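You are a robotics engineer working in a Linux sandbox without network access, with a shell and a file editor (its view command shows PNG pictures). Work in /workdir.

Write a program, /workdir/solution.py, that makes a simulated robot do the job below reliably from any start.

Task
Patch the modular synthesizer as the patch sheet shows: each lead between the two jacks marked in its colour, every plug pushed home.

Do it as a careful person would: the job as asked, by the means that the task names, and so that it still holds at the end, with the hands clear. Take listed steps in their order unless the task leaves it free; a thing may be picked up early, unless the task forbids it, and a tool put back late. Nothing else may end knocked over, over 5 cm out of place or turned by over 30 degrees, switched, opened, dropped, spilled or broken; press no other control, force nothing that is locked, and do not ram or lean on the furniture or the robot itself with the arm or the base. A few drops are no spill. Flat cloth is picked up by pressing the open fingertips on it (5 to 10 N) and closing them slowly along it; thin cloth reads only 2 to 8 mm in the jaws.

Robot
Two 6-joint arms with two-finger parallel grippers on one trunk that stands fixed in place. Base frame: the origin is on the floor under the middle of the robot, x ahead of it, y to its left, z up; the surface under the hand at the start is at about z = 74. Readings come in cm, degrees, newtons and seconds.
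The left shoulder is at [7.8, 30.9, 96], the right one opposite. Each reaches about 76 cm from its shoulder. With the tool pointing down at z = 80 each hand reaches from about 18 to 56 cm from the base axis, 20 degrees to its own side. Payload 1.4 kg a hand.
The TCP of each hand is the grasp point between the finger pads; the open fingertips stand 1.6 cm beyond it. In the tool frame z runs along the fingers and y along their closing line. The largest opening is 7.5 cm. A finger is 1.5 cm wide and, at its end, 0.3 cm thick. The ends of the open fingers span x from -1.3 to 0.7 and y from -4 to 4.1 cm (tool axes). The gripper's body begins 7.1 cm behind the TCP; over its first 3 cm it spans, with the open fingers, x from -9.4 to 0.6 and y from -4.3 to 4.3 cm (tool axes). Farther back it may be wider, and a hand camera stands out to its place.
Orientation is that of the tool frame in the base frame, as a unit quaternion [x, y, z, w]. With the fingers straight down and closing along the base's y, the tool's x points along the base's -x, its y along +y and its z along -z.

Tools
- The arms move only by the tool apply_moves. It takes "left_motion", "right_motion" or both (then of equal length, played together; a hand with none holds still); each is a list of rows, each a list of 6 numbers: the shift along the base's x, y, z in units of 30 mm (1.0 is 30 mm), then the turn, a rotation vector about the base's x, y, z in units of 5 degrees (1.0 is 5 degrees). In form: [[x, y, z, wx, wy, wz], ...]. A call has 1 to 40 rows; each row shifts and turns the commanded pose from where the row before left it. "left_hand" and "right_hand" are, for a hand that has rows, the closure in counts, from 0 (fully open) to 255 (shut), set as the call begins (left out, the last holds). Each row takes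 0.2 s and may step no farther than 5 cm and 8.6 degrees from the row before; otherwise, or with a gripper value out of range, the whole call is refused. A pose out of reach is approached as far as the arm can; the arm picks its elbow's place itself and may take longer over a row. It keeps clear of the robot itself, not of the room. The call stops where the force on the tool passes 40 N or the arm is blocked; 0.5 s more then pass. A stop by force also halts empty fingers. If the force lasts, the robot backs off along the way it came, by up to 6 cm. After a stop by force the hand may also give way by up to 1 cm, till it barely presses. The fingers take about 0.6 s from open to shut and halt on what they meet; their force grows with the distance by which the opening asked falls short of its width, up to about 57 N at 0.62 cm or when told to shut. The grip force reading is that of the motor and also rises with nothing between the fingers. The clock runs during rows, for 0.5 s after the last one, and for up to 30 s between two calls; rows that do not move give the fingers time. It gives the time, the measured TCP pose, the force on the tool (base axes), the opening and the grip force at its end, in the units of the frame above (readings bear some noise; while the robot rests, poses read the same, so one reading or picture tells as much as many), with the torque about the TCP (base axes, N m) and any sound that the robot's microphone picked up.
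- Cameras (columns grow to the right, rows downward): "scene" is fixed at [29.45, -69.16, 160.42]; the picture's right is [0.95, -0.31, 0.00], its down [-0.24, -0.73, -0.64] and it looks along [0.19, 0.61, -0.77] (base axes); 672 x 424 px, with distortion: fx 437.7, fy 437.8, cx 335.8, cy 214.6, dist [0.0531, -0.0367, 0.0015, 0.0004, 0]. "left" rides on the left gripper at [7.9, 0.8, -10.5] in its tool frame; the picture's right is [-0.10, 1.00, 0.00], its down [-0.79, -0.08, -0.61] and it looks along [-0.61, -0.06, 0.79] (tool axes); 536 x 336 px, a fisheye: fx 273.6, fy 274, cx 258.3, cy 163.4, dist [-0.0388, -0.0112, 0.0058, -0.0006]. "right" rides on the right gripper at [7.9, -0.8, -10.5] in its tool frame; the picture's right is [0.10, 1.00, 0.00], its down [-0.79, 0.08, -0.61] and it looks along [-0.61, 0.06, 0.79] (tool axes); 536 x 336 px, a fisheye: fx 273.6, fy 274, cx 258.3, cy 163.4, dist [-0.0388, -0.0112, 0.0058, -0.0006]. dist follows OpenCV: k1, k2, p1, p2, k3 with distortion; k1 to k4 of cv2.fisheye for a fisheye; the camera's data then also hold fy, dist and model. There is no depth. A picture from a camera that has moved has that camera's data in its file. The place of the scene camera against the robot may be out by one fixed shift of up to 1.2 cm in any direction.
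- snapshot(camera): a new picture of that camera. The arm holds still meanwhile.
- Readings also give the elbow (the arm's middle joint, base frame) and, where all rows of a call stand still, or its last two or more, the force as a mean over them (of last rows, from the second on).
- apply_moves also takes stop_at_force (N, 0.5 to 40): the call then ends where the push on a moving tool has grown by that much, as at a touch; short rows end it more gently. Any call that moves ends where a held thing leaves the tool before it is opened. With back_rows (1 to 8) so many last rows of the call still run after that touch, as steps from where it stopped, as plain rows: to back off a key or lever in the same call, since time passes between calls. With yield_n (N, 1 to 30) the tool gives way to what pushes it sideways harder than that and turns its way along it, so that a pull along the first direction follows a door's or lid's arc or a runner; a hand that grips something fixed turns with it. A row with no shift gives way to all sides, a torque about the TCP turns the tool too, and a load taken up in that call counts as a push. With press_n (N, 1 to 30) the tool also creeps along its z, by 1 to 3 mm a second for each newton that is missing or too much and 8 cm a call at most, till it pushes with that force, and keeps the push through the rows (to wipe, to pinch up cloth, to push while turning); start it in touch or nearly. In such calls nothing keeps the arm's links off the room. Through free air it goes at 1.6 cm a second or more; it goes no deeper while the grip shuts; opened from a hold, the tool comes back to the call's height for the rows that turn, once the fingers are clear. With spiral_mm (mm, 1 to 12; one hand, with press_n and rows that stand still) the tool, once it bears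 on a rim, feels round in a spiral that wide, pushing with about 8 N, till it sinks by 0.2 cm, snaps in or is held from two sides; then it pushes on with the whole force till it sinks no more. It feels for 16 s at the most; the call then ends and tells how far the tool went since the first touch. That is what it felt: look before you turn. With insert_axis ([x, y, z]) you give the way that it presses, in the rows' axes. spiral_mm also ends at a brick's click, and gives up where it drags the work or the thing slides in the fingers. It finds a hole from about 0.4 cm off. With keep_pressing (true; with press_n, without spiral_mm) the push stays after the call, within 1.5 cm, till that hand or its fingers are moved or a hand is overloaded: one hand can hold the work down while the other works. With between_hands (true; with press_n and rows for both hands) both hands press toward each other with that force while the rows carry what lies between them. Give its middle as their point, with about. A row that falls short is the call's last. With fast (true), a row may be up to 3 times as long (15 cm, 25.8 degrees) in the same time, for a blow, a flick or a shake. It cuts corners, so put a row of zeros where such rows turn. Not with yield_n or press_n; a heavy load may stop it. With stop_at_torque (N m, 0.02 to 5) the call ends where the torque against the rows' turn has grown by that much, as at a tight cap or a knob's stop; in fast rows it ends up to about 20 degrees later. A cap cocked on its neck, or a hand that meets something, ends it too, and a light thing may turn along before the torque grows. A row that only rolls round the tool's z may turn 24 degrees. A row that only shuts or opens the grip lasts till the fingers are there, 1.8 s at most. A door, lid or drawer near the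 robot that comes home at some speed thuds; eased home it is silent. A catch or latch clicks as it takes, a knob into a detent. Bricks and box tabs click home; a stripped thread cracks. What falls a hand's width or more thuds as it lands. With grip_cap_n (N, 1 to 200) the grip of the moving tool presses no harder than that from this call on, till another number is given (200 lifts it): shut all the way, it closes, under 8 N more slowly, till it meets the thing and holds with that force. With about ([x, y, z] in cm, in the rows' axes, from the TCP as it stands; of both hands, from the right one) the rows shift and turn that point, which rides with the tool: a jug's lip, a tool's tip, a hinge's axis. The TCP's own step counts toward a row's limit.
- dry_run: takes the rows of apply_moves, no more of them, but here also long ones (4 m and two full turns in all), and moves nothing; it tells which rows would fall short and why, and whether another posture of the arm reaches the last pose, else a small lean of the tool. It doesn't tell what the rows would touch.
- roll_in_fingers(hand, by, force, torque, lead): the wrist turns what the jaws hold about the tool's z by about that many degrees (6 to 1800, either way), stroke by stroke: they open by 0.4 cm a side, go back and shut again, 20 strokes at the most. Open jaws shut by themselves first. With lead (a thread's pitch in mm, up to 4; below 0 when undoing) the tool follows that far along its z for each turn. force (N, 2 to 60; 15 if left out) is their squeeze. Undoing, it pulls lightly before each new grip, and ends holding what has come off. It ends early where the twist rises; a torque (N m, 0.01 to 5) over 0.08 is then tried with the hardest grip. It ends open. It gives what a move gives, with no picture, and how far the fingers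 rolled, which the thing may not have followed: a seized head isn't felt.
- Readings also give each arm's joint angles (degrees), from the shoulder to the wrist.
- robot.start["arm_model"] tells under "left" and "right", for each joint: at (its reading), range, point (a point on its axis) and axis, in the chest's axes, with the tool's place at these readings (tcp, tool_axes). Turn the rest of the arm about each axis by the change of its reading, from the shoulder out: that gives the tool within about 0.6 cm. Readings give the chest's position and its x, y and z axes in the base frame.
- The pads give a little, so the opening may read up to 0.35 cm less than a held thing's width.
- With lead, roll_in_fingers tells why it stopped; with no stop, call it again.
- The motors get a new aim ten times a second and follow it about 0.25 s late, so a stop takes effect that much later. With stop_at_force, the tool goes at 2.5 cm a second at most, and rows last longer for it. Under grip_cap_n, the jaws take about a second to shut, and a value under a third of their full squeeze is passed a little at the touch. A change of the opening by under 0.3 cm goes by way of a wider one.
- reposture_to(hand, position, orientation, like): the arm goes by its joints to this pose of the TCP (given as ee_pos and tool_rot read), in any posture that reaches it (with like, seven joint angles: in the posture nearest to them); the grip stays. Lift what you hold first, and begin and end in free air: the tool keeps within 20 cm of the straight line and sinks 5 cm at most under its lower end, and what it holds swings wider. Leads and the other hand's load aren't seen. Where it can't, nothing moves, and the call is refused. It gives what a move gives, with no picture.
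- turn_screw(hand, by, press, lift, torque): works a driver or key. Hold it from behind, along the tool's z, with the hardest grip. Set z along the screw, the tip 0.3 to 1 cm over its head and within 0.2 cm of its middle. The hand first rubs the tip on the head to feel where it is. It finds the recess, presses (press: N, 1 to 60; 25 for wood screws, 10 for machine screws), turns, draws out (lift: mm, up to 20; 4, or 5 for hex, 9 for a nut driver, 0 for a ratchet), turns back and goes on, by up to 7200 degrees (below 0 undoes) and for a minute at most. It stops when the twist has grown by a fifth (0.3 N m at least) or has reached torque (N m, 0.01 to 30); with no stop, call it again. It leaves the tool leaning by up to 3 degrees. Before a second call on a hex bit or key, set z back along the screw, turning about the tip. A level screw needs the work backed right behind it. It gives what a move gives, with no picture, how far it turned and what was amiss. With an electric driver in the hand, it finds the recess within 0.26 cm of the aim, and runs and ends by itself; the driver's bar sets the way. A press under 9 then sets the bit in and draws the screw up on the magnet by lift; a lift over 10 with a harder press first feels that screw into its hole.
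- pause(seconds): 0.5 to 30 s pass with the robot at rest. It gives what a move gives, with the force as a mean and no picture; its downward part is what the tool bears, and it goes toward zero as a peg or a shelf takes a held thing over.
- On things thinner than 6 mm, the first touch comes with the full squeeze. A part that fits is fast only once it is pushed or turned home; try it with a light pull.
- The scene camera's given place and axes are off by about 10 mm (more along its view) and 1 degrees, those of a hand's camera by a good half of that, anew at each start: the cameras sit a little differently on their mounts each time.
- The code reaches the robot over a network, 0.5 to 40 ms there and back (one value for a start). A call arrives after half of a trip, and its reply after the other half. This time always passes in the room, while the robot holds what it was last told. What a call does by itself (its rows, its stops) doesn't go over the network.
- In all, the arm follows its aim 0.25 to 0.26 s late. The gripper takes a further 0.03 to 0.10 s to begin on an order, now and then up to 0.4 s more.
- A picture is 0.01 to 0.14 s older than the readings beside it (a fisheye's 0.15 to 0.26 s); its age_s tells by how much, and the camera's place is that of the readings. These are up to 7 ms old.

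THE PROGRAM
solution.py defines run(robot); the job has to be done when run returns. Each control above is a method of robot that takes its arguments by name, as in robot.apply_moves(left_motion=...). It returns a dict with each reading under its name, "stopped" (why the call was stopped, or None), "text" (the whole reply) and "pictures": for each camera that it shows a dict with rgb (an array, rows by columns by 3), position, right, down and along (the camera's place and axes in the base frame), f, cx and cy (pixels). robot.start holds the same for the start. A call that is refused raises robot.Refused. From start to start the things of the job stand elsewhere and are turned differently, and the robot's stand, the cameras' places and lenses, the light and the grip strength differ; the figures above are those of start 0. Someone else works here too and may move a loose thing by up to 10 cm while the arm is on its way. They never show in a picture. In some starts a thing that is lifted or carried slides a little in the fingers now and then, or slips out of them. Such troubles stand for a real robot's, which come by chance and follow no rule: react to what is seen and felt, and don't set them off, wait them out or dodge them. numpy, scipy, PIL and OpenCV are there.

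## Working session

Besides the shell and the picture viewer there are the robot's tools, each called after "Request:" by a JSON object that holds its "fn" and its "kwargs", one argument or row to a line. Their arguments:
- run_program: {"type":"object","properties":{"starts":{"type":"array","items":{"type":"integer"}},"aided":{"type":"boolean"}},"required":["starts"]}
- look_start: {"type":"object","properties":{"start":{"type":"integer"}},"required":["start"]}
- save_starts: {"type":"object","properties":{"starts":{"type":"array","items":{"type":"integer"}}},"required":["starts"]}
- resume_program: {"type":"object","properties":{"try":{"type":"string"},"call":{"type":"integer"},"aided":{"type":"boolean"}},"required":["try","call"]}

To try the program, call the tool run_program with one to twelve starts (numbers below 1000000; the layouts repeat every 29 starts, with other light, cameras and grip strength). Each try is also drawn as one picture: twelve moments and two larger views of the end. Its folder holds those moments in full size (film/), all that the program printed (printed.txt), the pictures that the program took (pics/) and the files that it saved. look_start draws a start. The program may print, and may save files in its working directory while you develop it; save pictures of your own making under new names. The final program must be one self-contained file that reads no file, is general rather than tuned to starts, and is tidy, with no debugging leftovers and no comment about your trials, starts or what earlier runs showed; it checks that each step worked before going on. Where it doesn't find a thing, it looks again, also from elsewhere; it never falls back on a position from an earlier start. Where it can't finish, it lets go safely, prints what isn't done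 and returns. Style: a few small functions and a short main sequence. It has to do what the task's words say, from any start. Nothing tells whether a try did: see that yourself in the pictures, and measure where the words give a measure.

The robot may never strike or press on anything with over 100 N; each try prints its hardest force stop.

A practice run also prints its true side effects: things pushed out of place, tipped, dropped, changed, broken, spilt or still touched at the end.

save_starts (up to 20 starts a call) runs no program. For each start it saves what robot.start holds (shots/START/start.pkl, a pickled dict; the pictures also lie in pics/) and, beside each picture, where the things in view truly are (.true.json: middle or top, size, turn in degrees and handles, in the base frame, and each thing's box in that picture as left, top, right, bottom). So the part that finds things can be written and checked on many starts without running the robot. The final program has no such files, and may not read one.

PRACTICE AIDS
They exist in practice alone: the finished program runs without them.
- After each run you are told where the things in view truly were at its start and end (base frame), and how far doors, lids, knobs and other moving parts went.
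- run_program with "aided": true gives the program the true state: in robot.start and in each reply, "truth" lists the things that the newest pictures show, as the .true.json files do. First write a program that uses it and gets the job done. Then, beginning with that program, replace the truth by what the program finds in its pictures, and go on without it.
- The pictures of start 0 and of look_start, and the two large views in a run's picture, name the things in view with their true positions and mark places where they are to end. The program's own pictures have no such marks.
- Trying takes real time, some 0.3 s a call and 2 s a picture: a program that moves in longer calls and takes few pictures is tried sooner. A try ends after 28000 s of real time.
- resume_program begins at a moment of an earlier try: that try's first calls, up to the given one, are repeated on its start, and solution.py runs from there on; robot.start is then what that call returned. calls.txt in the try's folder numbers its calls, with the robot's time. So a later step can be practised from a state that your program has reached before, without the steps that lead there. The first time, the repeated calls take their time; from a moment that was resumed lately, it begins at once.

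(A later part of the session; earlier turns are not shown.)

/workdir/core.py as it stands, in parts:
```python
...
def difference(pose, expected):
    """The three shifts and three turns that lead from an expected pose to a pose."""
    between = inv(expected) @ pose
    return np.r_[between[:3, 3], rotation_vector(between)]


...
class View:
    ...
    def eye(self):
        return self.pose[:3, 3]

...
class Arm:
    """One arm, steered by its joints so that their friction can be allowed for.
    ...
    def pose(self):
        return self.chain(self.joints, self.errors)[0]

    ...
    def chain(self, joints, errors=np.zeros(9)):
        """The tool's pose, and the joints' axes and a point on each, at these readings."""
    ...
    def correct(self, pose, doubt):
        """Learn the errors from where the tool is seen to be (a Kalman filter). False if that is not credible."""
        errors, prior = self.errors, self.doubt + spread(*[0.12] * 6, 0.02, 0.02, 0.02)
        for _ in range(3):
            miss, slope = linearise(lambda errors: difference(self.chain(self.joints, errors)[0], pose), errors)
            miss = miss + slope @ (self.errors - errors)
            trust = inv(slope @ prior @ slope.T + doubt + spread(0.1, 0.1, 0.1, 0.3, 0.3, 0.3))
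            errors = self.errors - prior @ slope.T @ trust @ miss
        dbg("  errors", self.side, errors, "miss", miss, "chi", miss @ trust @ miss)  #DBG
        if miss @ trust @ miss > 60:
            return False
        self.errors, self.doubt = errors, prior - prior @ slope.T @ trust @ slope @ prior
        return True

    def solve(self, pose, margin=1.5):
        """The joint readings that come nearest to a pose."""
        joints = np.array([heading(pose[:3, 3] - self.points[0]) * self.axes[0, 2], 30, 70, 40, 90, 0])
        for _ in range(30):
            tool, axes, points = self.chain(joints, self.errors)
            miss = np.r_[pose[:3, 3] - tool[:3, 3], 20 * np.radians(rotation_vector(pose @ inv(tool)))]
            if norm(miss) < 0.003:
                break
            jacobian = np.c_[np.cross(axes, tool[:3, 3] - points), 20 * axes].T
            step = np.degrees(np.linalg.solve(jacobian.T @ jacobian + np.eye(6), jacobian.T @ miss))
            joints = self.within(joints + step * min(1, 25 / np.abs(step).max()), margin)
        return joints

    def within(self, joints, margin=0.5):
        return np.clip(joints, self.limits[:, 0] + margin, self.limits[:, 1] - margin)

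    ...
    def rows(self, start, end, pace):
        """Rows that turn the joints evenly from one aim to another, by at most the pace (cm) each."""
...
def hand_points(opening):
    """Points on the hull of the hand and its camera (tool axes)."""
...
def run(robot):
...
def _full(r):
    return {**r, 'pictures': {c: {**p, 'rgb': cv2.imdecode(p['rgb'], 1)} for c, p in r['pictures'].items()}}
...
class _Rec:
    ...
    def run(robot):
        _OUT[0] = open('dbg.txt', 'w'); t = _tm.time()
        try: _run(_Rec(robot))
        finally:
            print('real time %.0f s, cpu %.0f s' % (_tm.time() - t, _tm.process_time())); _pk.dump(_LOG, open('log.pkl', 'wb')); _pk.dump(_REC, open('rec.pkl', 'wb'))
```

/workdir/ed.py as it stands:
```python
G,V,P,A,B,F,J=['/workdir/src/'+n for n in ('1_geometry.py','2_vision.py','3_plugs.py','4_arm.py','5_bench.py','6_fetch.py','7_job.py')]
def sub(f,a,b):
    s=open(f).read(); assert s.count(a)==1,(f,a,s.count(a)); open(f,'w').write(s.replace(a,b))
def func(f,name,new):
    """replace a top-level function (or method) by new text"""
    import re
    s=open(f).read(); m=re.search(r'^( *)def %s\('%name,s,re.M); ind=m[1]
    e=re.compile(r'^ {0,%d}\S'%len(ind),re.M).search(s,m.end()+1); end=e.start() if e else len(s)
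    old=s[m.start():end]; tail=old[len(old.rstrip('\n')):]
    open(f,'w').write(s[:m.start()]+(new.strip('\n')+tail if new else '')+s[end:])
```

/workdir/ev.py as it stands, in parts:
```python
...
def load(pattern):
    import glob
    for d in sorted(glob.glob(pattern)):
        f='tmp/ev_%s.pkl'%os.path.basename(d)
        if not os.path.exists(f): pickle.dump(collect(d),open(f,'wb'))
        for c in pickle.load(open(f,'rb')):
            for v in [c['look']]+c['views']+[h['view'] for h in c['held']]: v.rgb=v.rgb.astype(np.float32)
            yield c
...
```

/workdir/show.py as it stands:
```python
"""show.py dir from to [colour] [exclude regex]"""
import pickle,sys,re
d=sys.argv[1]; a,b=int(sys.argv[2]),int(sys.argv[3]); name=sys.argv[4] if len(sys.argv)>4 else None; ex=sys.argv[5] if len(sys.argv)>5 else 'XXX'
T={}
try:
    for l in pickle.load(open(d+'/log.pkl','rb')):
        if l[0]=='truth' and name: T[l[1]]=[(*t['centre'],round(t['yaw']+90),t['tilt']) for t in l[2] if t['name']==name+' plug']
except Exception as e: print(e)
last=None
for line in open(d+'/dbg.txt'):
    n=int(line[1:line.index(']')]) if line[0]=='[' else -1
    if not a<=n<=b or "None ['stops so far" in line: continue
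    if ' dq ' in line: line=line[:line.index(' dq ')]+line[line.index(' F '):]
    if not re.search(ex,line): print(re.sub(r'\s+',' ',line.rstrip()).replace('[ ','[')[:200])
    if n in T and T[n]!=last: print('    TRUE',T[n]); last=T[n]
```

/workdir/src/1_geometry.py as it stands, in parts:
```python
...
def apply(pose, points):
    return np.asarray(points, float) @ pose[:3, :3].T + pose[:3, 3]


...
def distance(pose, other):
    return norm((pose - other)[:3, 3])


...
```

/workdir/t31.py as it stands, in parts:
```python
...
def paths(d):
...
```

```bash
cd /workdir && python3 show.py runs/042_start363 186 232 blue "errors|marks|seen|spot|final" | cut -c1-230; python3 - <<'E'
import pickle
r=pickle.load(open('/workdir/runs/042_start363/rec.pkl','rb'))
for i in range(208,216):
    print(i,r[i][0],{k[5:]:v for k,v in r[i][2].items() if k in('left_ee_pos','left_joint angles','left_wrist_force','left_width')}, r[i][2].get('right_ee_pos'))
E
```

```text
[186] move right 4 [39.89 -2.98 88.67] err [0.23 0.15 0.03] [-0.04 -0.84 0.25] F [-4.8 -2.3 -0.4] w 1.30
    TRUE [(40.7, -1.5, 86.3, 8, 36), (47.1, -21.8, 75.6, -32, 90)]
    TRUE [(40.8, -1.5, 86.3, 8, 36), (47.1, -21.8, 75.6, -32, 90)]
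[188] held 0.87 True 1.30 [0.61 0.02 1.04] [49.16 -0.01] tip [-0.45 0.29 0.23]
[188] trim [0.29 0.23] [-0.23 -0.8 ]
[189] trim [0.16 0.14] [1.05 -0.8 ]
    TRUE [(40.7, -1.6, 86.3, 8, 36), (47.1, -21.8, 75.6, -32, 90)]
[190] trim [-0.05 0.04] [1.04 -0.8 ]
    TRUE [(40.5, -1.7, 86.3, 8, 35), (47.1, -21.8, 75.6, -32, 90)]
[191] move right 5 [40.55 -3.1 88.36] err [-0.5 0.15 1.65] [1.45 0.62 0.01] F [-13.2 -7.1 3. ] w 1.30
    TRUE [(41.3, -1.6, 86.1, 8, 35), (47.1, -21.8, 75.6, -32, 90)]
[192] held 0.91 True 1.30 [0.58 0.02 1.04] [49.07 0.04] tip [0.02 0.32 0.49]
[193] stir 2.50 [1.05 -0.15 -0.11]
    TRUE [(41.4, -1.8, 85.0, 8, 35), (47.1, -21.8, 75.6, -29, 90)]
[194] held 0.87 True 1.30 [0.66 0.03 1.04] [48.5 0.1] tip [0.99 -0.02 -0.02]
[197] wiggle right 0.65 [0.7 0.5 -0.1] [0.82 -0.15 0.05] [0.92 0.06 0.08]
[200] move right 9 [39.83 -3.22 87.02] err [-0.12 -0.06 -0.37] [-0.3 0.79 -0.06] F [9.3 5.1 0.8] w 2.38
    TRUE [(41.4, -1.8, 84.9, 8, 36), (47.1, -21.8, 75.6, -29, 90)]
[200] regrip [0.22 -0.09 -0.3 -0.14 0.75 -0.37]
[202] push 12 False [1.43 0.07 -0.06 0.08 -0.33 -0.53] [-12.5 -4.6 6.8] 1.30
    TRUE [(41.9, -1.7, 84.2, 6, 36), (47.2, -21.7, 75.6, -30, 90)]
[203] !! apply_moves None ['heard: snap']
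    TRUE [(42.5, -1.7, 83.3, 6, 36), (47.2, -21.7, 75.6, -30, 90)]
[203] push 16 True [2.6 0.04 0.04 0.17 -0.28 -0.76] [-13.5 -4.6 10.1] 1.30
[204] push 20 True [2.78 0.02 -0. -0.28 0.15 -0.7 ] [-16.8 -3.4 17.3] 1.30
    TRUE [(42.5, -1.7, 83.4, 6, 36), (47.2, -21.7, 75.6, -30, 90)]
[206] HOME blue 13
    TRUE [(42.5, -1.7, 83.4, 6, 35), (47.2, -21.7, 75.6, -30, 90)]
[207] move right 9 [37.22 -3.17 98.56] err [-0.04 -0. 0.13] [0.03 -0.21 0.16] F [0.1 -0.8 -4.4] w 2.40
[208] move right 9 [34.55 -27.58 99.14] err [-0.17 0.07 0.14] [0.09 -0.06 -0.23] F [6.1 1.6 2.5] w 7.48
[209] lookout blue right 2
[209] plan [5.73 -26.01 75.6 ] -30.21 [(365, 'right', 9, 40, (0, 8)), (362, 'left', 9, 0, (-5, 8))]
[210] move right 8 [24.9 -52.02 99.8 ] err [-0.1 -0.02 -0.2 ] [0.24 0.41 -0.34] F [-4.9 6.6 -4.5] w 7.48
[211] !! apply_moves stopped in row 27 (left hand): the force on the tool passed its limit at 51 N (the readings are from after the stop); the commanded pose is now the measured one ['stopped in row 2
    TRUE [(42.6, -1.8, 83.4, -3, 35), (47.2, -21.7, 75.6, -30, 90)]
[211] TROUBLE the left arm stopped short
[213] move left 8 [39.11 -2.94 89.84] err [0.5 -0.85 -5.16] [-5.23 2.8 1.91] F [-9.6 11.7 -3.9] w 4.21
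    TRUE [(42.5, -1.7, 83.4, -10, 35), (47.2, -21.6, 75.6, -35, 90)]
[215] move left 9 [33.93 11.61 98.97] err [-0.15 0.2 -0.03] [-0.19 -0.01 -0.29] F [4.2 -4. 3.4] w 7.48
[217] move left 6 [33.46 -2.72 99.18] err [-0.13 -0.13 0.18] [0.07 -0.07 -0.47] F [-6.8 8.6 -4.7] w 7.48
[219] move left 18 [25.06 52. 100.05] err [0.06 -0. 0.05] [0.38 -0.09 -0.17] F [4.6 4.7 2.8] w 7.48
[220] move right 9 [34.61 -27.37 98.94] err [-0.1 0.27 -0.06] [-0.47 -0.4 -0.37] F [6.1 0. 3.3] w 7.48
[221] lookout blue right 2
[221] plan [5.76 -25.79 75.6 ] -36.38 [(371, 'right', 9, 40, (0, 15))]
[222] move right 11 [37.96 -21.91 85.19] err [-0.23 0.05 -0.41] [-0.4 0.73 -0.38] F [0.1 0.1 4. ] w 3.74
[223] plug 0.97 [44.06 -21.61 75.56] [0. 0.39 -0. ] -36.11
[223] flanks 0.00 0.00
[224] move right 5 [42.39 -21.99 80.82] err [-0.23 -0.11 -0.24] [-0.31 0.46 -0.52] F [1.8 -0.6 3.4] w 3.74
[225] plug 0.90 [44. -21.58 75.58] [0. -0.74 0. ] -36.76
[225] flanks 0.00 0.00
[226] move right 9 [44.02 -21.96 76.61] err [0.03 0.05 0.24] [0.02 -0.5 -0.68] F [0.4 -0.7 4.3] w 3.74
[227] move right 3 [44.29 -22.14 76.55] err [0.3 -0.13 0.48] [0.09 -1.27 -1.05] F [-2.1 0.2 6.1] w 1.81
    TRUE [(42.5, -1.7, 83.4, -10, 35), (47.3, -21.3, 75.6, -30, 90)]
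[228] poise 0
    TRUE [(42.5, -1.7, 83.4, -10, 35), (47.5, -21.1, 75.6, -20, 90)]
[230] move right 42 [37.74 16.32 91.33] err [0.16 -0.37 -0.75] [-2.05 0.24 -0.52] F [9.9 9.1 1.3] w 1.29
    TRUE [(42.5, -1.7, 83.4, -10, 35), (38.3, 17.7, 88.7, 259, 34)]
    TRUE [(42.5, -1.7, 83.4, -10, 35), (38.3, 17.7, 88.7, 259, 35)]
[231] held 0.59 True 1.29 [0.89 0.02 0.93] [51.2 0.69] tip [-3.97 -1.12 0.04]
[231] try 2
[232] move right 4 [40.02 16.72 88.42] err [-0.1 -0.25 0.16] [-0.42 0.47 -0.02] F [-9.2 -9.8 -1.7] w 1.29
    TRUE [(42.5, -1.7, 83.4, -10, 35), (40.2, 18.5, 86.4, 258, 37)]
208 apply_moves {'ee_pos': [22.75, 53.63, 100.26], 'wrist_force': [0.1, 0.8, 0.6], 'width': 2.39, 'joint angles': [-51.9, 4.8, 0.0, 93.5, 73.3, 88.0, -26.9]} [35.69, -26.22, 99.18]
209 snapshot {} None
210 apply_moves {'ee_pos': [22.75, 53.63, 100.27], 'wrist_force': [0.4, 0.4, 0.5], 'width': 2.39, 'joint angles': [-51.9, 4.8, 0.0, 93.5, 73.3, 88.0, -26.9]} [26.98, -51.62, 99.7]
211 apply_moves {'ee_pos': [43.65, -3.24, 86.32], 'wrist_force': [4.2, -1.8, -0.5], 'width': 3.55, 'joint angles': [46.6, 68.4, 0.0, 25.3, 80.3, 112.9, 27.9]} [26.97, -51.61, 99.73]
212 apply_moves {'ee_pos': [41.92, -1.85, 85.06], 'wrist_force': [8.2, -9.4, -0.7], 'width': 4.19, 'joint angles': [45.4, 66.2, 0.0, 32.3, 80.3, 108.5, 29.0]} [26.98, -51.6, 99.73]
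213 apply_moves {'ee_pos': [39.06, -2.76, 89.75], 'wrist_force': [-9.6, 11.7, -3.9], 'width': 4.21, 'joint angles': [46.5, 57.9, 0.0, 36.7, 83.0, 102.8, 31.9]} [26.98, -51.6, 99.73]
214 reposture_to {'ee_pos': [41.56, -6.53, 90.35], 'wrist_force': [-7.7, 9.9, -3.9], 'width': 4.21, 'joint angles': [48.5, 62.9, 0.0, 25.6, 80.1, 106.1, 31.8]} [26.98, -51.6, 99.73]
215 apply_moves {'ee_pos': [33.69, 11.91, 99.11], 'wrist_force': [4.2, -4.0, 3.4], 'width': 7.48, 'joint angles': [32.0, 9.5, 0.0, 90.9, 67.2, 95.6, 31.2]} [26.98, -51.6, 99.73]
```

View /workdir/runs/042_start363/film.png

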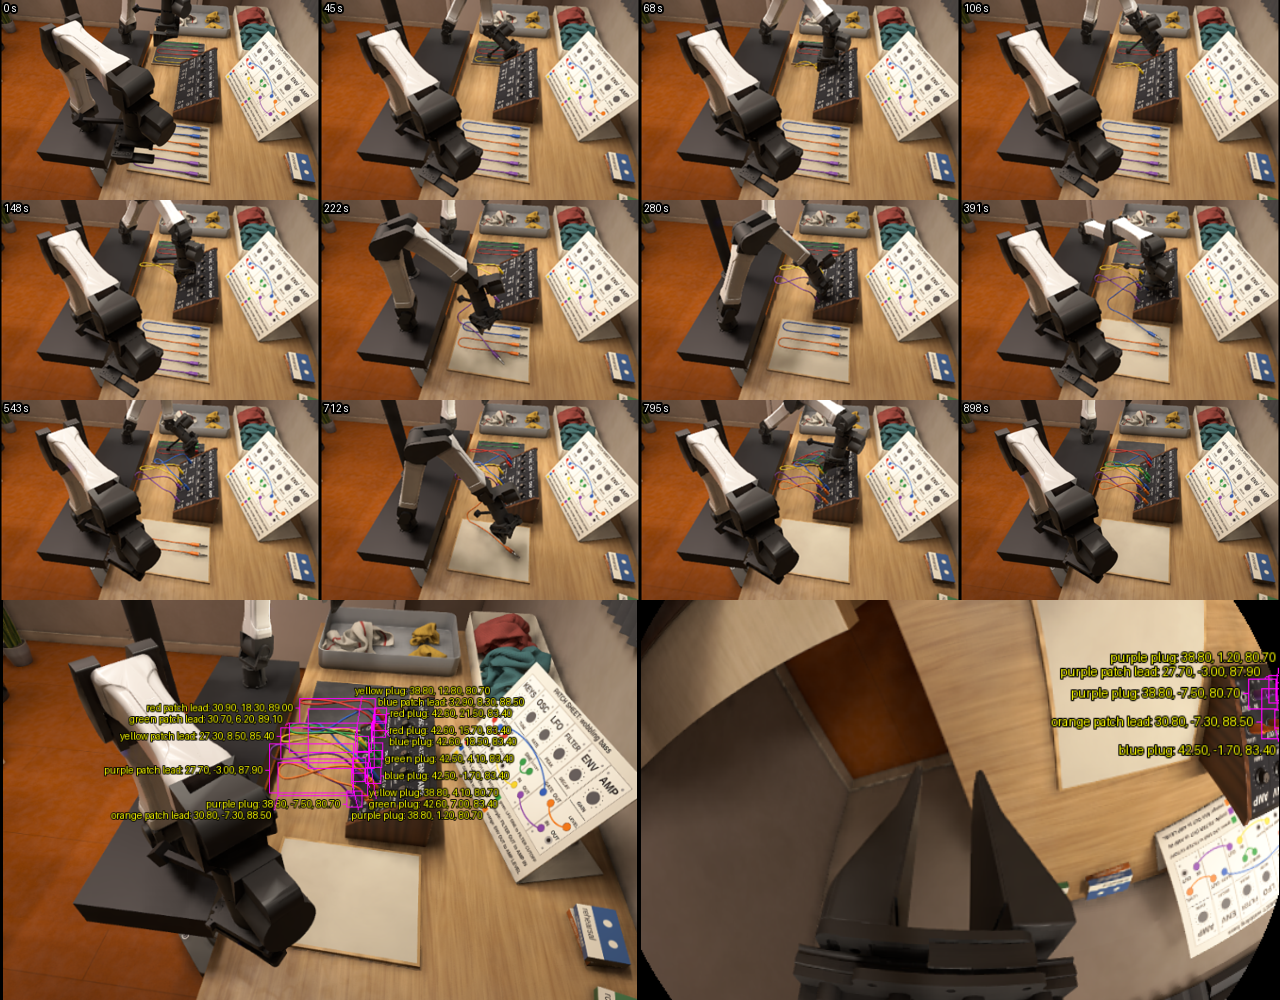

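```bash
cd /workdir && cat src/dbg.py; cat t31.py; cat rp.sh; cat build.py
```

```text
# ---- development logging and replay
import pickle as _pk, time as _tm, glob as _gl, os as _os, traceback as _tb
_LOG = []; _OUT = [None]; _N = [0]; _REC = []; _WAY = {}
REPLAY = eval(_os.environ.get('REPLAY', 'None'))
def dbg(*a, **keep):
    f = lambda x: np.array2string(np.asarray(x), precision=2, suppress_small=True, max_line_width=200) if isinstance(x, np.ndarray) else ('%.2f' % x if isinstance(x, (float, np.floating)) else str(x))
    print('[%d]' % _N[0], *map(f, a), file=_OUT[0], flush=True)
    if keep:
        _LOG.append((a[0], _N[0], {k: (dict(pose=v.pose, call=v.pic.get('call', 0), cam=v.pic.get('cam')) if isinstance(v, View) else v) for k, v in keep.items()}))
_vi = View.__init__
def _vinit(self, picture, *a, **k):
    _vi(self, picture, *a, **k); self.pic = picture
View.__init__ = _vinit
def _slim(r):
    return {**r, 'pictures': {c: {**p, 'rgb': cv2.imencode('.png', np.asarray(p['rgb'], np.uint8))[1]} for c, p in r['pictures'].items()}}
def _full(r):
    return {**r, 'pictures': {c: {**p, 'rgb': cv2.imdecode(p['rgb'], 1)} for c, p in r['pictures'].items()}}
def load_run(d):
    return _pk.load(open(d + '/log.pkl', 'rb')), _pk.load(open(d + '/rec.pkl', 'rb'))
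def view_of(rec, v):
    return View(_full(rec[v['call']][2])['pictures'][v['cam']], v['pose'])
class EndOfReplay(BaseException): pass
class _Rec:
    def __init__(s, r):
        s._r = r; s._old = _pk.load(open(REPLAY[0] + '/rec.pkl', 'rb'))[:REPLAY[1] + 1] if REPLAY else []
        s.start = _full(s._old[0][2]) if REPLAY else r.start; s.Refused = r.Refused if r else ValueError
        for c, p in s.start['pictures'].items(): p.update(call=0, cam=c)
        _REC.append(('start', {}, _slim(s.start))); s._warned = False
    def __getattr__(s, k):
        def call(**kw):
            _N[0] += 1
            if _N[0] < len(s._old):
                ok, okw, r = s._old[_N[0]]; r = _full(r)
                same = ok == k and okw.keys() == kw.keys() and all(np.shape(okw[x]) == np.shape(kw[x]) and (okw[x] == kw[x] or np.allclose(okw[x], kw[x], atol=.02)) for x in kw)
                if not same and not s._warned: dbg('  !! REPLAY DIVERGES', k, ok); s._warned = True
                if ok != k: raise EndOfReplay()
            elif s._r is None: raise EndOfReplay()
            else: r = getattr(s._r, k)(**kw)
            for c, p in r['pictures'].items(): p.update(call=_N[0], cam=c)
            _REC.append((k, kw, _slim(r)))
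            extra = [l for l in r['text'].split('\n') if not l.startswith(('left_', 'right_', 'clock', 'chest', 'left joints', 'right joints', 'taken', 'stops so far'))]
            if extra or r.get('stopped'): dbg('  !!', k, r.get('stopped'), extra)
            if r.get('truth'): _LOG.append(('truth', _N[0], r['truth']))
            return r
        return call
if 'run' in globals():
    _run = run
    def run(robot):
        _OUT[0] = open('dbg.txt', 'w'); t = _tm.time()
        try: _run(_Rec(robot))
        finally:
            print('real time %.0f s, cpu %.0f s' % (_tm.time() - t, _tm.process_time())); _pk.dump(_LOG, open('log.pkl', 'wb')); _pk.dump(_REC, open('rec.pkl', 'wb'))
"""clearance of the hand along the commanded paths of a run"""
from core import *
import sys,re
def paths(d):
    log,rec=load_run(d); start=_full(rec[0][2]) if False else None
    import core
    class R: start=core._full(rec[0][2])
    b=Bench(R); b.panel=[l[2]['panel'] for l in log if l[0]=='panel'][0]; b.level=b.panel@inv(board_at((0,0,80),35,0))
    errs={}
    for line in open(d+'/dbg.txt'):
        m=re.match(r'\[(\d+)\]\s+errors (\w+) \[(.*?)\]',line)
        if m: errs[int(m[1])]=(m[2],np.array(m[3].split(),float))
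    A={'left':b.left,'right':b.right}
    for n,(k,kw,r) in enumerate(rec):
        if k=='apply_moves':
            side='left' if 'left_motion' in kw else 'right'; a=A[side]
            p=a.chain(a.joints)[0]; E=a.pose@inv(p); P=[a.pose]
            for row in np.array(kw[side+'_motion']):
                p=frame(turn(*row[3:]*5)[:3,:3]@p[:3,:3],p[:3,3]+row[:3]*3); P.append(p)
            e0=inv(a.chain(a.joints)[0])@a.pose; a.read(r); e1=inv(P[-1])@a.pose
            N=len(P)-1
            yield n,b,a,[P[0]]+[q@nudge(difference(e0,np.eye(4))*(1-i/N)+difference(e1,np.eye(4))*i/N) for i,q in enumerate(P[1:],1)]
        elif k=='reposture_to': A[kw['hand']].read(r)
        if n in errs: A[errs[n][0]].errors=errs[n][1]
if __name__=='__main__':
  for d in sys.argv[1:]:
    print(d)
    for n,b,a,P in paths(d):
        kn=[]
        for t in P:
            p=apply(inv(b.panel)@t,hand_points(a.width))
            kn.append([np.max([np.hypot(p[:,0]-k[0],p[:,1]-k[1])-0.9,p[:,2]-1.6],axis=0).min() for k in KNOBS])
        kn=np.array(kn); c=np.array([b.clearance(t,a.width,False) for t in P])
        if kn.min()<0.6 or c.min()<0.3: print(n,a.side,len(P),'knob %.1f #%d at row %d'%(kn.min(),kn.min(0).argmin(),kn.min(1).argmin()),'all %.1f at %d'%(c.min(),c.argmin()))
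#!/bin/bash
# rp.sh run N : offline replay with the present code
mkdir -p /workdir/tmp/rp; cd /workdir/tmp/rp; REPLAY="('/workdir/$1',$2)" python3 -c "
import sys; sys.path.insert(0,'/workdir')
import core
try: core.run(None)
except core.EndOfReplay: print('end')"
"""build.py [dev|final|extra.py] [run_dir call]"""
import glob,sys
src=''.join(open(f).read() for f in sorted(glob.glob('/workdir/src/[0-9]*.py')))
mode=sys.argv[1] if len(sys.argv)>1 else 'dev'
dbg=open('/workdir/src/dbg.py').read()
open('/workdir/core.py','w').write(src+dbg)
if len(sys.argv)>2: dbg=dbg.replace("REPLAY = eval(_os.environ.get('REPLAY', 'None'))","REPLAY = ('/workdir/%s', %s)"%(sys.argv[2],sys.argv[3]))
if mode=='final': open('/workdir/solution.py','w').write(''.join(l for l in src.splitlines(True) if not l.rstrip().endswith('#DBG')).rstrip()+'\n')
elif mode=='dev': open('/workdir/solution.py','w').write(src+dbg)
else: open('/workdir/solution.py','w').write(src+open(mode).read()+dbg)
```

```bash
cd /workdir && cat > t101.py <<'E'
"""long moves: least height of the fingertips over the panel's area along the commanded path (away from both ends)"""
from t31 import *
import glob
from multiprocessing import Pool
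def one(d):
    out=[]
    for n,b,a,P in paths(d):
        if len(P)<8: continue
        worst=(99,)
        for i,t in enumerate(P):
            if min(distance(t,P[0]),distance(t,P[-1]))<9: continue
            p=apply(inv(b.panel)@t,hand_points(a.width))
            over=(np.abs(p[:,0])<18.8)&(p[:,1]>-3)&(p[:,1]<18)
            if over.any(): worst=min(worst,(p[over,2].min(),i,len(P),t[:3,3].round(0).tolist(),p[over][p[over,2].argmin()].round(0).tolist()))
        if worst[0]<7: out.append((round(worst[0],1),d[5:],n,a.side,round(a.width,1),*worst[1:],P[-1][:3,3].round(0).tolist()))
    return out
if __name__=='__main__':
    ds=sorted(sum((glob.glob(g) for g in sys.argv[1:]),[]))
    for o in sorted(sum(Pool(2).map(one,ds),[]))[:45]: print(*o)
E
time python3 t101.py 'runs/040*' 'runs/041*' 'runs/042*' 'runs/033*'
```

```text
multiprocessing.pool.RemoteTraceback: 
"""
Traceback (most recent call last):
  File "/workdir/t101.py", line 7, in one
    for n,b,a,P in paths(d):
                   ~~~~~^^^
  File "/workdir/t31.py", line 8, in paths
    b=Bench(R); b.panel=[l[2]['panel'] for l in log if l[0]=='panel'][0]; b.level=b.panel@inv(board_at((0,0,80),35,0))
                        ~~~~~~~~~~~~~~~~~~~~~~~~~~~~~~~~~~~~~~~~~~~~~^^^
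IndexError: list index out of range
"""

The above exception was the direct cause of the following exception:

Traceback (most recent call last):
  File "/workdir/t101.py", line 19, in <module>
    for o in sorted(sum(Pool(2).map(one,ds),[]))[:45]: print(*o)
                        ~~~~~~~~~~~^^^^^^^^
IndexError: list index out of range

real	0m21.764s
user	0m37.809s
sys	0m0.569s
```

```bash
cd /workdir && sed -i "s/^    out=\[\]$/    out=[]\n    if '040_start326' in d: return out/" t101.py && time python3 t101.py 'runs/040*' 'runs/041*' 'runs/042*' 'runs/033*'
```

```text
-0.3 042_start363 211 left 3.5 23 38 [45.0, 13.0, 89.0] [-1.0, 17.0, -0.0] [44.0, -3.0, 86.0]
1.6 042_start308 222 left 4.2 22 34 [46.0, 6.0, 92.0] [9.0, 15.0, 2.0] [34.0, -13.0, 85.0]
2.5 042_start366 227 left 4.2 22 36 [46.0, 7.0, 93.0] [8.0, 16.0, 2.0] [31.0, -13.0, 85.0]
2.6 041_start332 101 left 3.2 20 35 [45.0, 9.0, 91.0] [18.0, 12.0, 3.0] [36.0, -16.0, 85.0]
2.9 041_start321 139 left 3.2 24 39 [41.0, 1.0, 94.0] [10.0, 18.0, 3.0] [28.0, -20.0, 85.0]
3.3 041_start366 132 left 3.2 21 39 [44.0, 9.0, 91.0] [3.0, 13.0, 3.0] [33.0, -20.0, 85.0]
3.9 041_start308 352 left 3.2 21 36 [46.0, 9.0, 93.0] [3.0, 15.0, 4.0] [37.0, -17.0, 85.0]
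3.9 042_start337 138 left 3.2 21 39 [44.0, 9.0, 92.0] [4.0, 13.0, 4.0] [33.0, -20.0, 85.0]
4.0 041_start366 418 left 7.5 5 14 [36.0, 33.0, 88.0] [-16.0, 6.0, 4.0] [31.0, 20.0, 99.0]
4.1 041_start308 131 left 3.2 21 39 [44.0, 8.0, 92.0] [4.0, 13.0, 4.0] [33.0, -20.0, 85.0]
4.1 042_start366 131 left 3.2 21 38 [43.0, 8.0, 92.0] [4.0, 13.0, 4.0] [32.0, -21.0, 85.0]
4.1 042_start372 374 left 1.3 28 38 [47.0, 1.0, 94.0] [14.0, 15.0, 4.0] [35.0, 7.0, 91.0]
4.2 033_start259 90 left 3.2 21 36 [45.0, 8.0, 88.0] [18.0, 5.0, 4.0] [36.0, -17.0, 85.0]
4.2 040_start308 342 left 3.2 21 37 [45.0, 9.0, 93.0] [3.0, 15.0, 4.0] [38.0, -17.0, 85.0]
4.2 040_start315 236 left 1.3 17 41 [37.0, -5.0, 77.0] [17.0, -3.0, 4.0] [45.0, 13.0, 97.0]
4.3 042_start308 135 left 3.2 21 38 [44.0, 8.0, 93.0] [4.0, 13.0, 4.0] [33.0, -20.0, 85.0]
4.6 033_start258 163 left 3.2 24 34 [45.0, 1.0, 87.0] [9.0, 4.0, 5.0] [43.0, -13.0, 83.0]
4.6 040_start308 418 left 1.3 5 38 [42.0, 43.0, 85.0] [-19.0, -2.0, 5.0] [35.0, 13.0, 92.0]
4.6 041_start350 141 left 3.2 26 39 [41.0, -3.0, 96.0] [17.0, 18.0, 5.0] [28.0, -20.0, 85.0]
4.7 033_start257 184 left 1.3 15 41 [40.0, -8.0, 79.0] [18.0, 2.0, 5.0] [46.0, 13.0, 97.0]
4.8 033_start240 263 left 3.2 22 37 [49.0, 8.0, 95.0] [13.0, 17.0, 5.0] [37.0, -14.0, 85.0]
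4.9 042_start363 184 right 1.3 7 33 [47.0, -18.0, 86.0] [18.0, 9.0, 5.0] [37.0, -3.0, 92.0]
5.1 033_start234 181 left 3.2 24 35 [40.0, -1.0, 96.0] [16.0, 18.0, 5.0] [31.0, -11.0, 86.0]
5.1 033_start235 334 left 3.2 20 33 [46.0, 10.0, 96.0] [13.0, 18.0, 5.0] [37.0, -7.0, 86.0]
5.1 040_start315 210 left 1.2 15 41 [41.0, -8.0, 80.0] [18.0, 2.0, 5.0] [46.0, 13.0, 97.0]
5.2 033_start252 345 left 1.3 5 36 [51.0, 47.0, 86.0] [-19.0, -1.0, 5.0] [46.0, 16.0, 92.0]
5.3 033_start238 137 left 3.2 20 34 [43.0, 10.0, 96.0] [13.0, 18.0, 5.0] [31.0, -9.0, 86.0]
5.3 033_start238 187 left 3.2 16 27 [42.0, 16.0, 95.0] [11.0, 16.0, 5.0] [36.0, 1.0, 86.0]
5.3 041_start350 61 left 1.3 5 41 [41.0, 41.0, 86.0] [-19.0, -0.0, 5.0] [25.0, 14.0, 90.0]
5.3 042_start363 390 right 1.3 34 41 [45.0, -2.0, 93.0] [7.0, 12.0, 5.0] [37.0, -6.0, 92.0]
5.4 033_start238 357 left 3.2 16 29 [42.0, 17.0, 95.0] [7.0, 17.0, 5.0] [32.0, -3.0, 86.0]
5.4 040_start321 255 right 2.4 6 27 [41.0, 7.0, 96.0] [7.0, 18.0, 5.0] [25.0, -52.0, 100.0]
5.5 041_start366 186 left 3.2 20 34 [47.0, 12.0, 97.0] [3.0, 18.0, 6.0] [38.0, -11.0, 85.0]
5.6 033_start234 208 left 3.7 23 35 [40.0, 1.0, 97.0] [14.0, 18.0, 6.0] [29.0, -11.0, 86.0]
5.6 042_start308 190 left 3.2 20 34 [47.0, 12.0, 97.0] [4.0, 18.0, 6.0] [38.0, -11.0, 85.0]
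5.7 040_start343 127 left 3.2 20 36 [44.0, 10.0, 94.0] [5.0, 14.0, 6.0] [33.0, -17.0, 84.0]
5.7 041_start308 189 left 3.2 21 35 [47.0, 9.0, 97.0] [7.0, 18.0, 6.0] [38.0, -11.0, 85.0]
5.8 042_start366 192 left 3.2 20 35 [47.0, 12.0, 97.0] [4.0, 18.0, 6.0] [38.0, -11.0, 85.0]
5.9 033_start235 121 left 3.2 22 36 [46.0, 6.0, 97.0] [18.0, 18.0, 6.0] [34.0, -13.0, 86.0]
5.9 041_start326 200 left 1.3 5 41 [52.0, -9.0, 87.0] [18.0, -0.0, 6.0] [47.0, 33.0, 92.0]
5.9 042_start372 142 left 3.2 20 35 [46.0, 10.0, 95.0] [5.0, 16.0, 6.0] [34.0, -15.0, 84.0]
6.0 042_start337 207 left 3.2 21 35 [46.0, 9.0, 97.0] [7.0, 17.0, 6.0] [38.0, -11.0, 85.0]
6.0 042_start372 238 left 1.2 4 41 [42.0, -11.0, 86.0] [18.0, -2.0, 6.0] [45.0, 29.0, 99.0]
6.1 033_start235 304 left 3.2 19 34 [46.0, 13.0, 97.0] [14.0, 18.0, 6.0] [35.0, -10.0, 86.0]
6.1 033_start257 176 left 3.7 21 36 [44.0, 8.0, 86.0] [-1.0, 11.0, 6.0] [43.0, -15.0, 86.0]
real	0m23.718s
user	0m44.820s
sys	0m0.418s
```

```bash
cd /workdir && python3 - <<'E'
from ed import *
sub(A,'''            jacobian = np.c_[np.cross(axes, tool[:3, 3] - points), 20 * axes].T
''','''            jacobian = np.c_[np.cross(axes, tool[:3, 3] - points), 20 * axes].T
            jacobian *= self.within(joints + np.sign(jacobian.T @ miss), margin) != joints
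''')
sub(A,'"""The joint readings that come nearest to a pose."""','"""The joint readings that come nearest to a pose. Where a joint meets its limit, the others make up for it."""')
E
python3 build.py dev
cat > t102.py <<'E'
"""replay runs; report waypoints that the arm does not reach (old and new solver) and dump all waypoints"""
import sys,os,glob,pickle,subprocess
from multiprocessing import Pool
def one(d):
    os.environ['REPLAY']="('/workdir/%s',9999)"%d
    w='/workdir/tmp/rp_%d'%os.getpid(); os.makedirs(w,exist_ok=True); os.chdir(w)
    import core, numpy as np, inspect
    out=[]; mv=core.Arm.move
    def move(self,*poses,**k):
        out.append((core._N[0]+1,self.side,inspect.stack()[1].function,self.joints.copy(),self.errors.copy(),poses,self.width))
        return mv(self,*poses,**k)
    core.Arm.move=move
    try: core.run(None)
    except core.EndOfReplay: pass
    pickle.dump(out,open('/workdir/tmp/way_%s.pkl'%d[5:],'wb'))
    return d,core._N[0]
if __name__=='__main__':
    ds=sorted(sum((glob.glob(g) for g in sys.argv[1:]),[]))
    print(Pool(2,maxtasksperchild=1).map(one,ds,1))
E
time python3 t102.py runs/042_start363 runs/042_start308 runs/042_start379 runs/042_start372 runs/042_start356 runs/042_start383 runs/041_start326 runs/040_start307 2>&1 | tail
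```

```text
real time 53 s, cpu 53 s
real time 39 s, cpu 39 s
real time 66 s, cpu 66 s
the left arm stopped short
the left arm is held up
real time 60 s, cpu 59 s
real time 16 s, cpu 16 s
real time 16 s, cpu 16 s
real time 27 s, cpu 27 s
[('runs/040_start307', 224), ('runs/041_start326', 123), ('runs/042_start308', 230), ('runs/042_start356', 357), ('runs/042_start363', 327), ('runs/042_start372', 56), ('runs/042_start379', 142), ('runs/042_start383', 55)]
real	2m36.619s
user	4m55.242s
sys	0m9.573s
```

```bash
cd /workdir && cp runs/042_start363/solution.py core_042.py && sed -i 's/    import core, numpy as np, inspect/    sys.path.insert(0,"\/workdir"); import core_042 as core, numpy as np, inspect/' t102.py && time python3 t102.py runs/042_start363 runs/042_start308 runs/042_start379 runs/042_start372 runs/042_start356 runs/042_start383 runs/042_start371 runs/042_start380 2>&1 | tail -3
```

```text
Every lead is patched and home.
real time 81 s, cpu 81 s
[('runs/042_start308', 447), ('runs/042_start356', 447), ('runs/042_start363', 487), ('runs/042_start371', 467), ('runs/042_start372', 471), ('runs/042_start379', 549), ('runs/042_start380', 519), ('runs/042_start383', 524)]
real	5m33.036s
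user	10m33.390s
sys	0m14.873s
```

```bash
cd /workdir && cat > t103.py <<'E'
import pickle,glob,sys,numpy as np, core, core_042 as old
from core import *
rec=pickle.load(open('runs/042_start363/rec.pkl','rb'))
class R: start=core._full(rec[0][2])
A={s:core.Arm(R,s) for s in('left','right')}; O={s:old.Arm(R,s) for s in('left','right')}
n=0;rows=[]
for f in sorted(glob.glob('tmp/way_042*.pkl')):
    for call,s,fn,q,err,poses,w in pickle.load(open(f,'rb')):
        A[s].errors=O[s].errors=err
        for i,p in enumerate(poses):
            n+=1
            qo,qn=O[s].solve(p),A[s].solve(p)
            to,tn=O[s].chain(qo,err)[0],A[s].chain(qn,err)[0]
            if max(distance(to,p),distance(tn,p))>0.5 or np.abs(qo-qn).max()>1:
                rows.append((distance(to,p),f[12:-4],call,s[0],fn,'%d/%d'%(i,len(poses)),p[:3,3].round(),'old',(to-p)[:3,3].round(1),round(norm(difference(to,p)[3:])),'new',(tn-p)[:3,3].round(1),round(norm(difference(tn,p)[3:])),qn.round()))
print(n,len(rows))
for r in sorted(rows,key=lambda r:-r[0])[:45]: print(*r[1:])
E
python3 t103.py
```

```text
2935 87
start308 143 l carry 3/8 [ 38. -25. 101.] old [ -8.1  16.  -19.1] 46 new [ -4.    8.1 -13.4] 21 [ 62.  66.  26.  69. 102.  13.]
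start372 150 l carry 3/8 [ 39. -21. 101.] old [ -7.4  12.  -16.9] 37 new [ -4.5   7.3 -13.3] 22 [58. 66. 26. 75. 97.  8.]
start363 211 l pick 0/2 [ 39. -20.  99.] old [ -6.6  11.6 -17.3] 34 new [ -4.5   8.1 -11.4] 20 [ 59.  66.  26.  81. 107.  41.]
start308 357 l carry 3/8 [ 41. -20. 101.] old [ -7.   11.7 -14.8] 38 new [ -4.    6.8 -13.1] 23 [ 58.  66.  26.  74. 105.  16.]
start363 229 r carry 6/8 [ 40.  17. 103.] old [ -5.3  -5.2 -16.4] 23 new [-1.1 -1.  -0.9] 6 [46. 54. 26. 73. 71. 87.]
start308 135 l pick 0/2 [ 33. -20.  99.] old [ -4.3   9.  -11.4] 29 new [ -3.3   7.  -12. ] 24 [ 63.  67.  26.  81. 100.  16.]
start379 141 r carry 6/8 [ 27.  10. 103.] old [  3.3   4.1 -13.5] 8 new [-1.1 -1.  -1.9] 11 [53. 37. 50. 86. 80. 63.]
start363 132 r carry 6/8 [ 35.   0. 103.] old [  4.4   3.6 -12.8] 8 new [-1.3 -0.9 -2.1] 11 [40. 36. 50. 86. 82. 44.]
start371 308 l carry 6/8 [ 40.  36. 103.] old [13.4  1.5  2.8] 32 new [-0.9 -0.1 -2. ] 9 [ -7.  23.  71.  86.  93. -13.]
start372 442 l carry 6/8 [ 38.  15. 103.] old [12.3 -5.1 -0.7] 29 new [-1.   0.3 -2.2] 10 [22. 24. 69. 86. 87. 21.]
start363 457 l carry 6/8 [ 39.   3. 103.] old [  4.6  -3.3 -11.8] 8 new [-1.2  0.8 -2. ] 10 [34. 36. 50. 86. 86. 33.]
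start308 357 l carry 4/8 [ 39. -12. 102.] old [ -3.3   4.4 -11.9] 19 new [ -3.2   4.4 -11. ] 18 [52. 63. 26. 86. 99. 26.]
start371 243 l carry 6/8 [ 40.  39. 103.] old [12.8  2.4  0.8] 29 new [-0.9 -0.1 -2. ] 9 [-11.  24.  69.  86.  93. -17.]
start371 377 l carry 6/8 [ 38.  16. 103.] old [12.  -4.9  0.2] 29 new [-0.9  0.3 -2.1] 9 [21. 24. 69. 86. 88. 16.]
start372 374 l carry 6/8 [ 38.   6. 103.] old [ 8.3 -5.  -7.9] 18 new [-1.2  0.5 -2.1] 11 [31. 31. 60. 86. 83. 35.]
start363 390 r carry 6/8 [ 39.  -6. 103.] old [  5.8   3.3 -10.1] 10 new [-1.2 -0.5 -1.8] 9 [30. 35. 52. 86. 81. 39.]
start356 126 l carry 3/8 [ 40. -21. 101.] old [-3.3  5.3 -9.8] 20 new [ -3.2   5.1 -12.5] 21 [59. 65. 26. 68. 99. 13.]
start371 441 l carry 6/8 [ 39.  24. 103.] old [11.1 -2.   1.9] 27 new [-0.8  0.1 -2. ] 8 [ 9. 21. 72. 86. 90.  4.]
start308 357 l carry 6/8 [ 37.   4. 103.] old [ 7.  -5.2 -7.4] 15 new [-1.   0.6 -1.9] 9 [35. 32. 57. 86. 85. 36.]
start308 222 l pick 0/2 [ 34. -13.  99.] old [  0.2  -0.4 -11.2] 1 new [-0.3  1.1 -1. ] 7 [ 60.  50.  33.  86. 116.  88.]
start363 325 l carry 6/8 [ 40.  14. 103.] old [10.  -4.1  1.5] 26 new [-0.7  0.2 -1.5] 6 [21. 27. 63. 86. 88. 19.]
start372 306 l carry 6/8 [ 38.  27. 103.] old [10.6 -1.2  1.5] 26 new [-0.8  0.1 -2.2] 9 [ 6. 20. 76. 86. 90.  5.]
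start372 150 l carry 6/8 [ 34.  12. 103.] old [ 9.3 -5.   1.9] 26 new [-0.7  0.3 -2. ] 9 [28. 21. 74. 86. 86. 27.]
start356 356 l carry 6/8 [ 39.  10. 103.] old [ 9.1 -4.5 -1.9] 21 new [-0.8  0.3 -1.7] 7 [27. 29. 60. 86. 86. 24.]
start372 238 l carry 6/8 [ 38.  30. 103.] old [10.3 -0.4  1.2] 24 new [-0.7  0.  -2.1] 9 [ 2. 19. 76. 86. 90.  1.]
start308 143 l carry 4/8 [ 36. -14. 102.] old [-2.6  4.  -9. ] 17 new [ -2.7   4.2 -10.8] 20 [55. 62. 26. 86. 98. 25.]
start372 55 l carry 6/8 [ 34.  15. 103.] old [ 7.9 -3.6  0.7] 21 new [-0.6  0.2 -2. ] 8 [24. 19. 76. 86. 87. 23.]
start372 374 l carry 4/8 [ 39.  -9. 102.] old [-2.   2.3 -7.4] 12 new [-0.3  0.4 -0.3] 2 [49. 51. 26. 80. 95. 21.]
start372 374 l carry 5/8 [ 38.  -1. 102.] old [ 2.8 -2.4 -6.8] 4 new [-0.6  0.5 -0.8] 5 [41. 41. 40. 86. 89. 29.]
start308 421 l carry 6/8 [ 37.  12. 103.] old [ 6.8 -3.4  0.3] 18 new [-0.6  0.2 -1.5] 6 [25. 24. 67. 86. 87. 25.]
start372 150 l carry 4/8 [ 37. -10. 102.] old [-1.4  1.8 -7.3] 10 new [-0.3  0.4 -0.3] 2 [51. 50. 26. 82. 94. 19.]
start379 315 l carry 6/8 [ 30.   4. 103.] old [ 5.5 -5.   0.5] 18 new [-0.5  0.4 -1.5] 6 [40. 23. 69. 86. 85. 35.]
start379 315 l carry 3/8 [ 35. -20. 101.] old [-1.5  3.1 -6.5] 12 new [-0.1  0.3 -0.2] 1 [ 62.  54.  26.  63. 107.  22.]
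start372 142 l pick 0/2 [ 35. -16.  99.] old [-2.   3.3 -6.2] 13 new [-0.2  0.3 -0.2] 1 [58. 55. 26. 72. 95.  8.]
start372 374 l carry 3/8 [ 40. -17. 101.] old [-1.8  2.6 -6.5] 11 new [-0.5  0.7  0.3] 1 [55. 54. 26. 64. 99. 10.]
start308 357 l carry 5/8 [ 38.  -4. 102.] old [ 1.4 -1.5 -6.9] 1 new [-0.6  0.6 -0.9] 5 [44. 44. 35. 86. 92. 33.]
start356 417 l carry 6/8 [ 39.  19. 103.] old [ 6.8 -1.8 -0.1] 17 new [-0.6  0.1 -1.5] 6 [16. 24. 66. 86. 89. 11.]
start356 220 l carry 6/8 [ 40.  33. 103.] old [ 6.5  0.7 -0.2] 15 new [-0.6 -0.  -1.4] 6 [-6. 24. 66. 86. 91. -9.]
start379 168 r reach_for 0/2 [25. 11. 96.] old [ 2.7  4.9 -2.8] 11 new [-0.6 -1.2 -0.6] 4 [ 64.  44.  49.  86. 101.  58.]
start356 286 l carry 6/8 [ 40.  30. 103.] old [ 6.1  0.2 -0.3] 15 new [-0.6 -0.  -1.4] 6 [-1. 24. 68. 86. 91. -5.]
start371 153 l carry 6/8 [ 35.  22. 103.] old [ 5.8 -1.6 -0.3] 14 new [-0.5  0.1 -1.7] 7 [14. 16. 80. 86. 89.  9.]
start371 52 l carry 6/8 [ 35.  25. 103.] old [ 5.6 -1.1 -0.4] 14 new [-0.5  0.1 -1.7] 6 [10. 15. 80. 86. 90.  4.]
start363 213 l back_off 1/2 [39. -2. 95.] old [ 1.7 -2.  -4.9] 4 new [-0.3  0.5 -0.5] 3 [ 48.  51.  39.  86. 108.  31.]
start380 402 l carry 6/8 [ 35.  14. 103.] old [ 5.1 -2.1 -0.2] 13 new [-0.5  0.1 -1.4] 6 [22. 20. 73. 86. 85. 28.]
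start356 316 l pick 0/2 [ 37. -13.  99.] old [-1.5  2.4 -4.3] 10 new [-0.1  0.2 -0.1] 1 [ 60.  53.  26.  79. 115.  54.]
```

```bash
cd /workdir && python3 - <<'E'
from ed import *
sub(A,'''            jacobian *= self.within(joints + np.sign(jacobian.T @ miss), margin) != joints
            step = np.degrees(np.linalg.solve(jacobian.T @ jacobian + np.eye(6), jacobian.T @ miss))
''','''            for _ in range(3):
                step = np.degrees(np.linalg.solve(jacobian.T @ jacobian + np.eye(6), jacobian.T @ miss))
                jacobian *= self.within(joints + step, margin) != joints
''')
E
python3 build.py dev; sed -i 's/rows.append((distance(to,p),/rows.append((distance(tn,p),/' t103.py; python3 t103.py | head -24
```

```text
2935 87
start379 168 r reach_for 0/2 [25. 11. 96.] old [ 2.7  4.9 -2.8] 11 new [ 3.2  4.3 -1.9] 12 [ 63.  58.  26.  86. 100.  53.]
start363 132 r carry 6/8 [ 35.   0. 103.] old [  4.4   3.6 -12.8] 8 new [-1.3 -0.9 -2.1] 11 [40. 36. 50. 86. 82. 44.]
start372 374 l carry 6/8 [ 38.   6. 103.] old [ 8.3 -5.  -7.9] 18 new [-1.2  0.5 -2.1] 11 [31. 31. 60. 86. 83. 35.]
start372 442 l carry 6/8 [ 38.  15. 103.] old [12.3 -5.1 -0.7] 29 new [-1.   0.3 -2.2] 10 [22. 24. 69. 86. 87. 21.]
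start379 141 r carry 6/8 [ 27.  10. 103.] old [  3.3   4.1 -13.5] 8 new [-1.1 -1.  -1.9] 11 [53. 37. 50. 86. 80. 63.]
start363 457 l carry 6/8 [ 39.   3. 103.] old [  4.6  -3.3 -11.8] 8 new [-1.2  0.8 -2. ] 10 [34. 36. 50. 86. 86. 33.]
start372 306 l carry 6/8 [ 38.  27. 103.] old [10.6 -1.2  1.5] 26 new [-0.8  0.1 -2.2] 9 [ 6. 20. 76. 86. 90.  5.]
start371 377 l carry 6/8 [ 38.  16. 103.] old [12.  -4.9  0.2] 29 new [-0.9  0.3 -2.1] 9 [21. 24. 69. 86. 88. 16.]
start372 238 l carry 6/8 [ 38.  30. 103.] old [10.3 -0.4  1.2] 24 new [-0.7  0.  -2.1] 9 [ 2. 19. 76. 86. 90.  1.]
start371 243 l carry 6/8 [ 40.  39. 103.] old [12.8  2.4  0.8] 29 new [-0.9 -0.1 -2. ] 9 [-11.  24.  69.  86.  93. -17.]
start363 390 r carry 6/8 [ 39.  -6. 103.] old [  5.8   3.3 -10.1] 10 new [-1.2 -0.5 -1.8] 9 [30. 35. 52. 86. 81. 39.]
start308 357 l carry 6/8 [ 37.   4. 103.] old [ 7.  -5.2 -7.4] 15 new [-1.   0.6 -1.9] 9 [35. 32. 57. 86. 85. 36.]
start371 308 l carry 6/8 [ 40.  36. 103.] old [13.4  1.5  2.8] 32 new [-0.9 -0.1 -2. ] 9 [ -7.  23.  71.  86.  93. -13.]
start371 441 l carry 6/8 [ 39.  24. 103.] old [11.1 -2.   1.9] 27 new [-0.8  0.1 -2. ] 8 [ 9. 21. 72. 86. 90.  4.]
start372 150 l carry 6/8 [ 34.  12. 103.] old [ 9.3 -5.   1.9] 26 new [-0.7  0.3 -2. ] 9 [28. 21. 74. 86. 86. 27.]
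start372 55 l carry 6/8 [ 34.  15. 103.] old [ 7.9 -3.6  0.7] 21 new [-0.6  0.2 -2. ] 8 [24. 19. 76. 86. 87. 23.]
start308 143 l carry 3/8 [ 38. -25. 101.] old [ -8.1  16.  -19.1] 46 new [-0.7  1.5 -0.9] 7 [ 62.  56.  26.  52. 102.  13.]
start363 211 l pick 0/2 [ 39. -20.  99.] old [ -6.6  11.6 -17.3] 34 new [-0.8  1.5 -0.9] 7 [ 59.  56.  26.  64. 107.  40.]
start356 356 l carry 6/8 [ 39.  10. 103.] old [ 9.1 -4.5 -1.9] 21 new [-0.8  0.3 -1.7] 7 [27. 29. 60. 86. 86. 24.]
start371 153 l carry 6/8 [ 35.  22. 103.] old [ 5.8 -1.6 -0.3] 14 new [-0.5  0.1 -1.7] 7 [14. 16. 80. 86. 89.  9.]
start371 52 l carry 6/8 [ 35.  25. 103.] old [ 5.6 -1.1 -0.4] 14 new [-0.5  0.1 -1.7] 6 [10. 15. 80. 86. 90.  4.]
start363 229 r carry 6/8 [ 40.  17. 103.] old [ -5.3  -5.2 -16.4] 23 new [-1.1 -1.  -0.9] 6 [46. 54. 26. 73. 71. 87.]
start363 325 l carry 6/8 [ 40.  14. 103.] old [10.  -4.1  1.5] 26 new [-0.7  0.2 -1.5] 6 [21. 27. 63. 86. 88. 19.]
```

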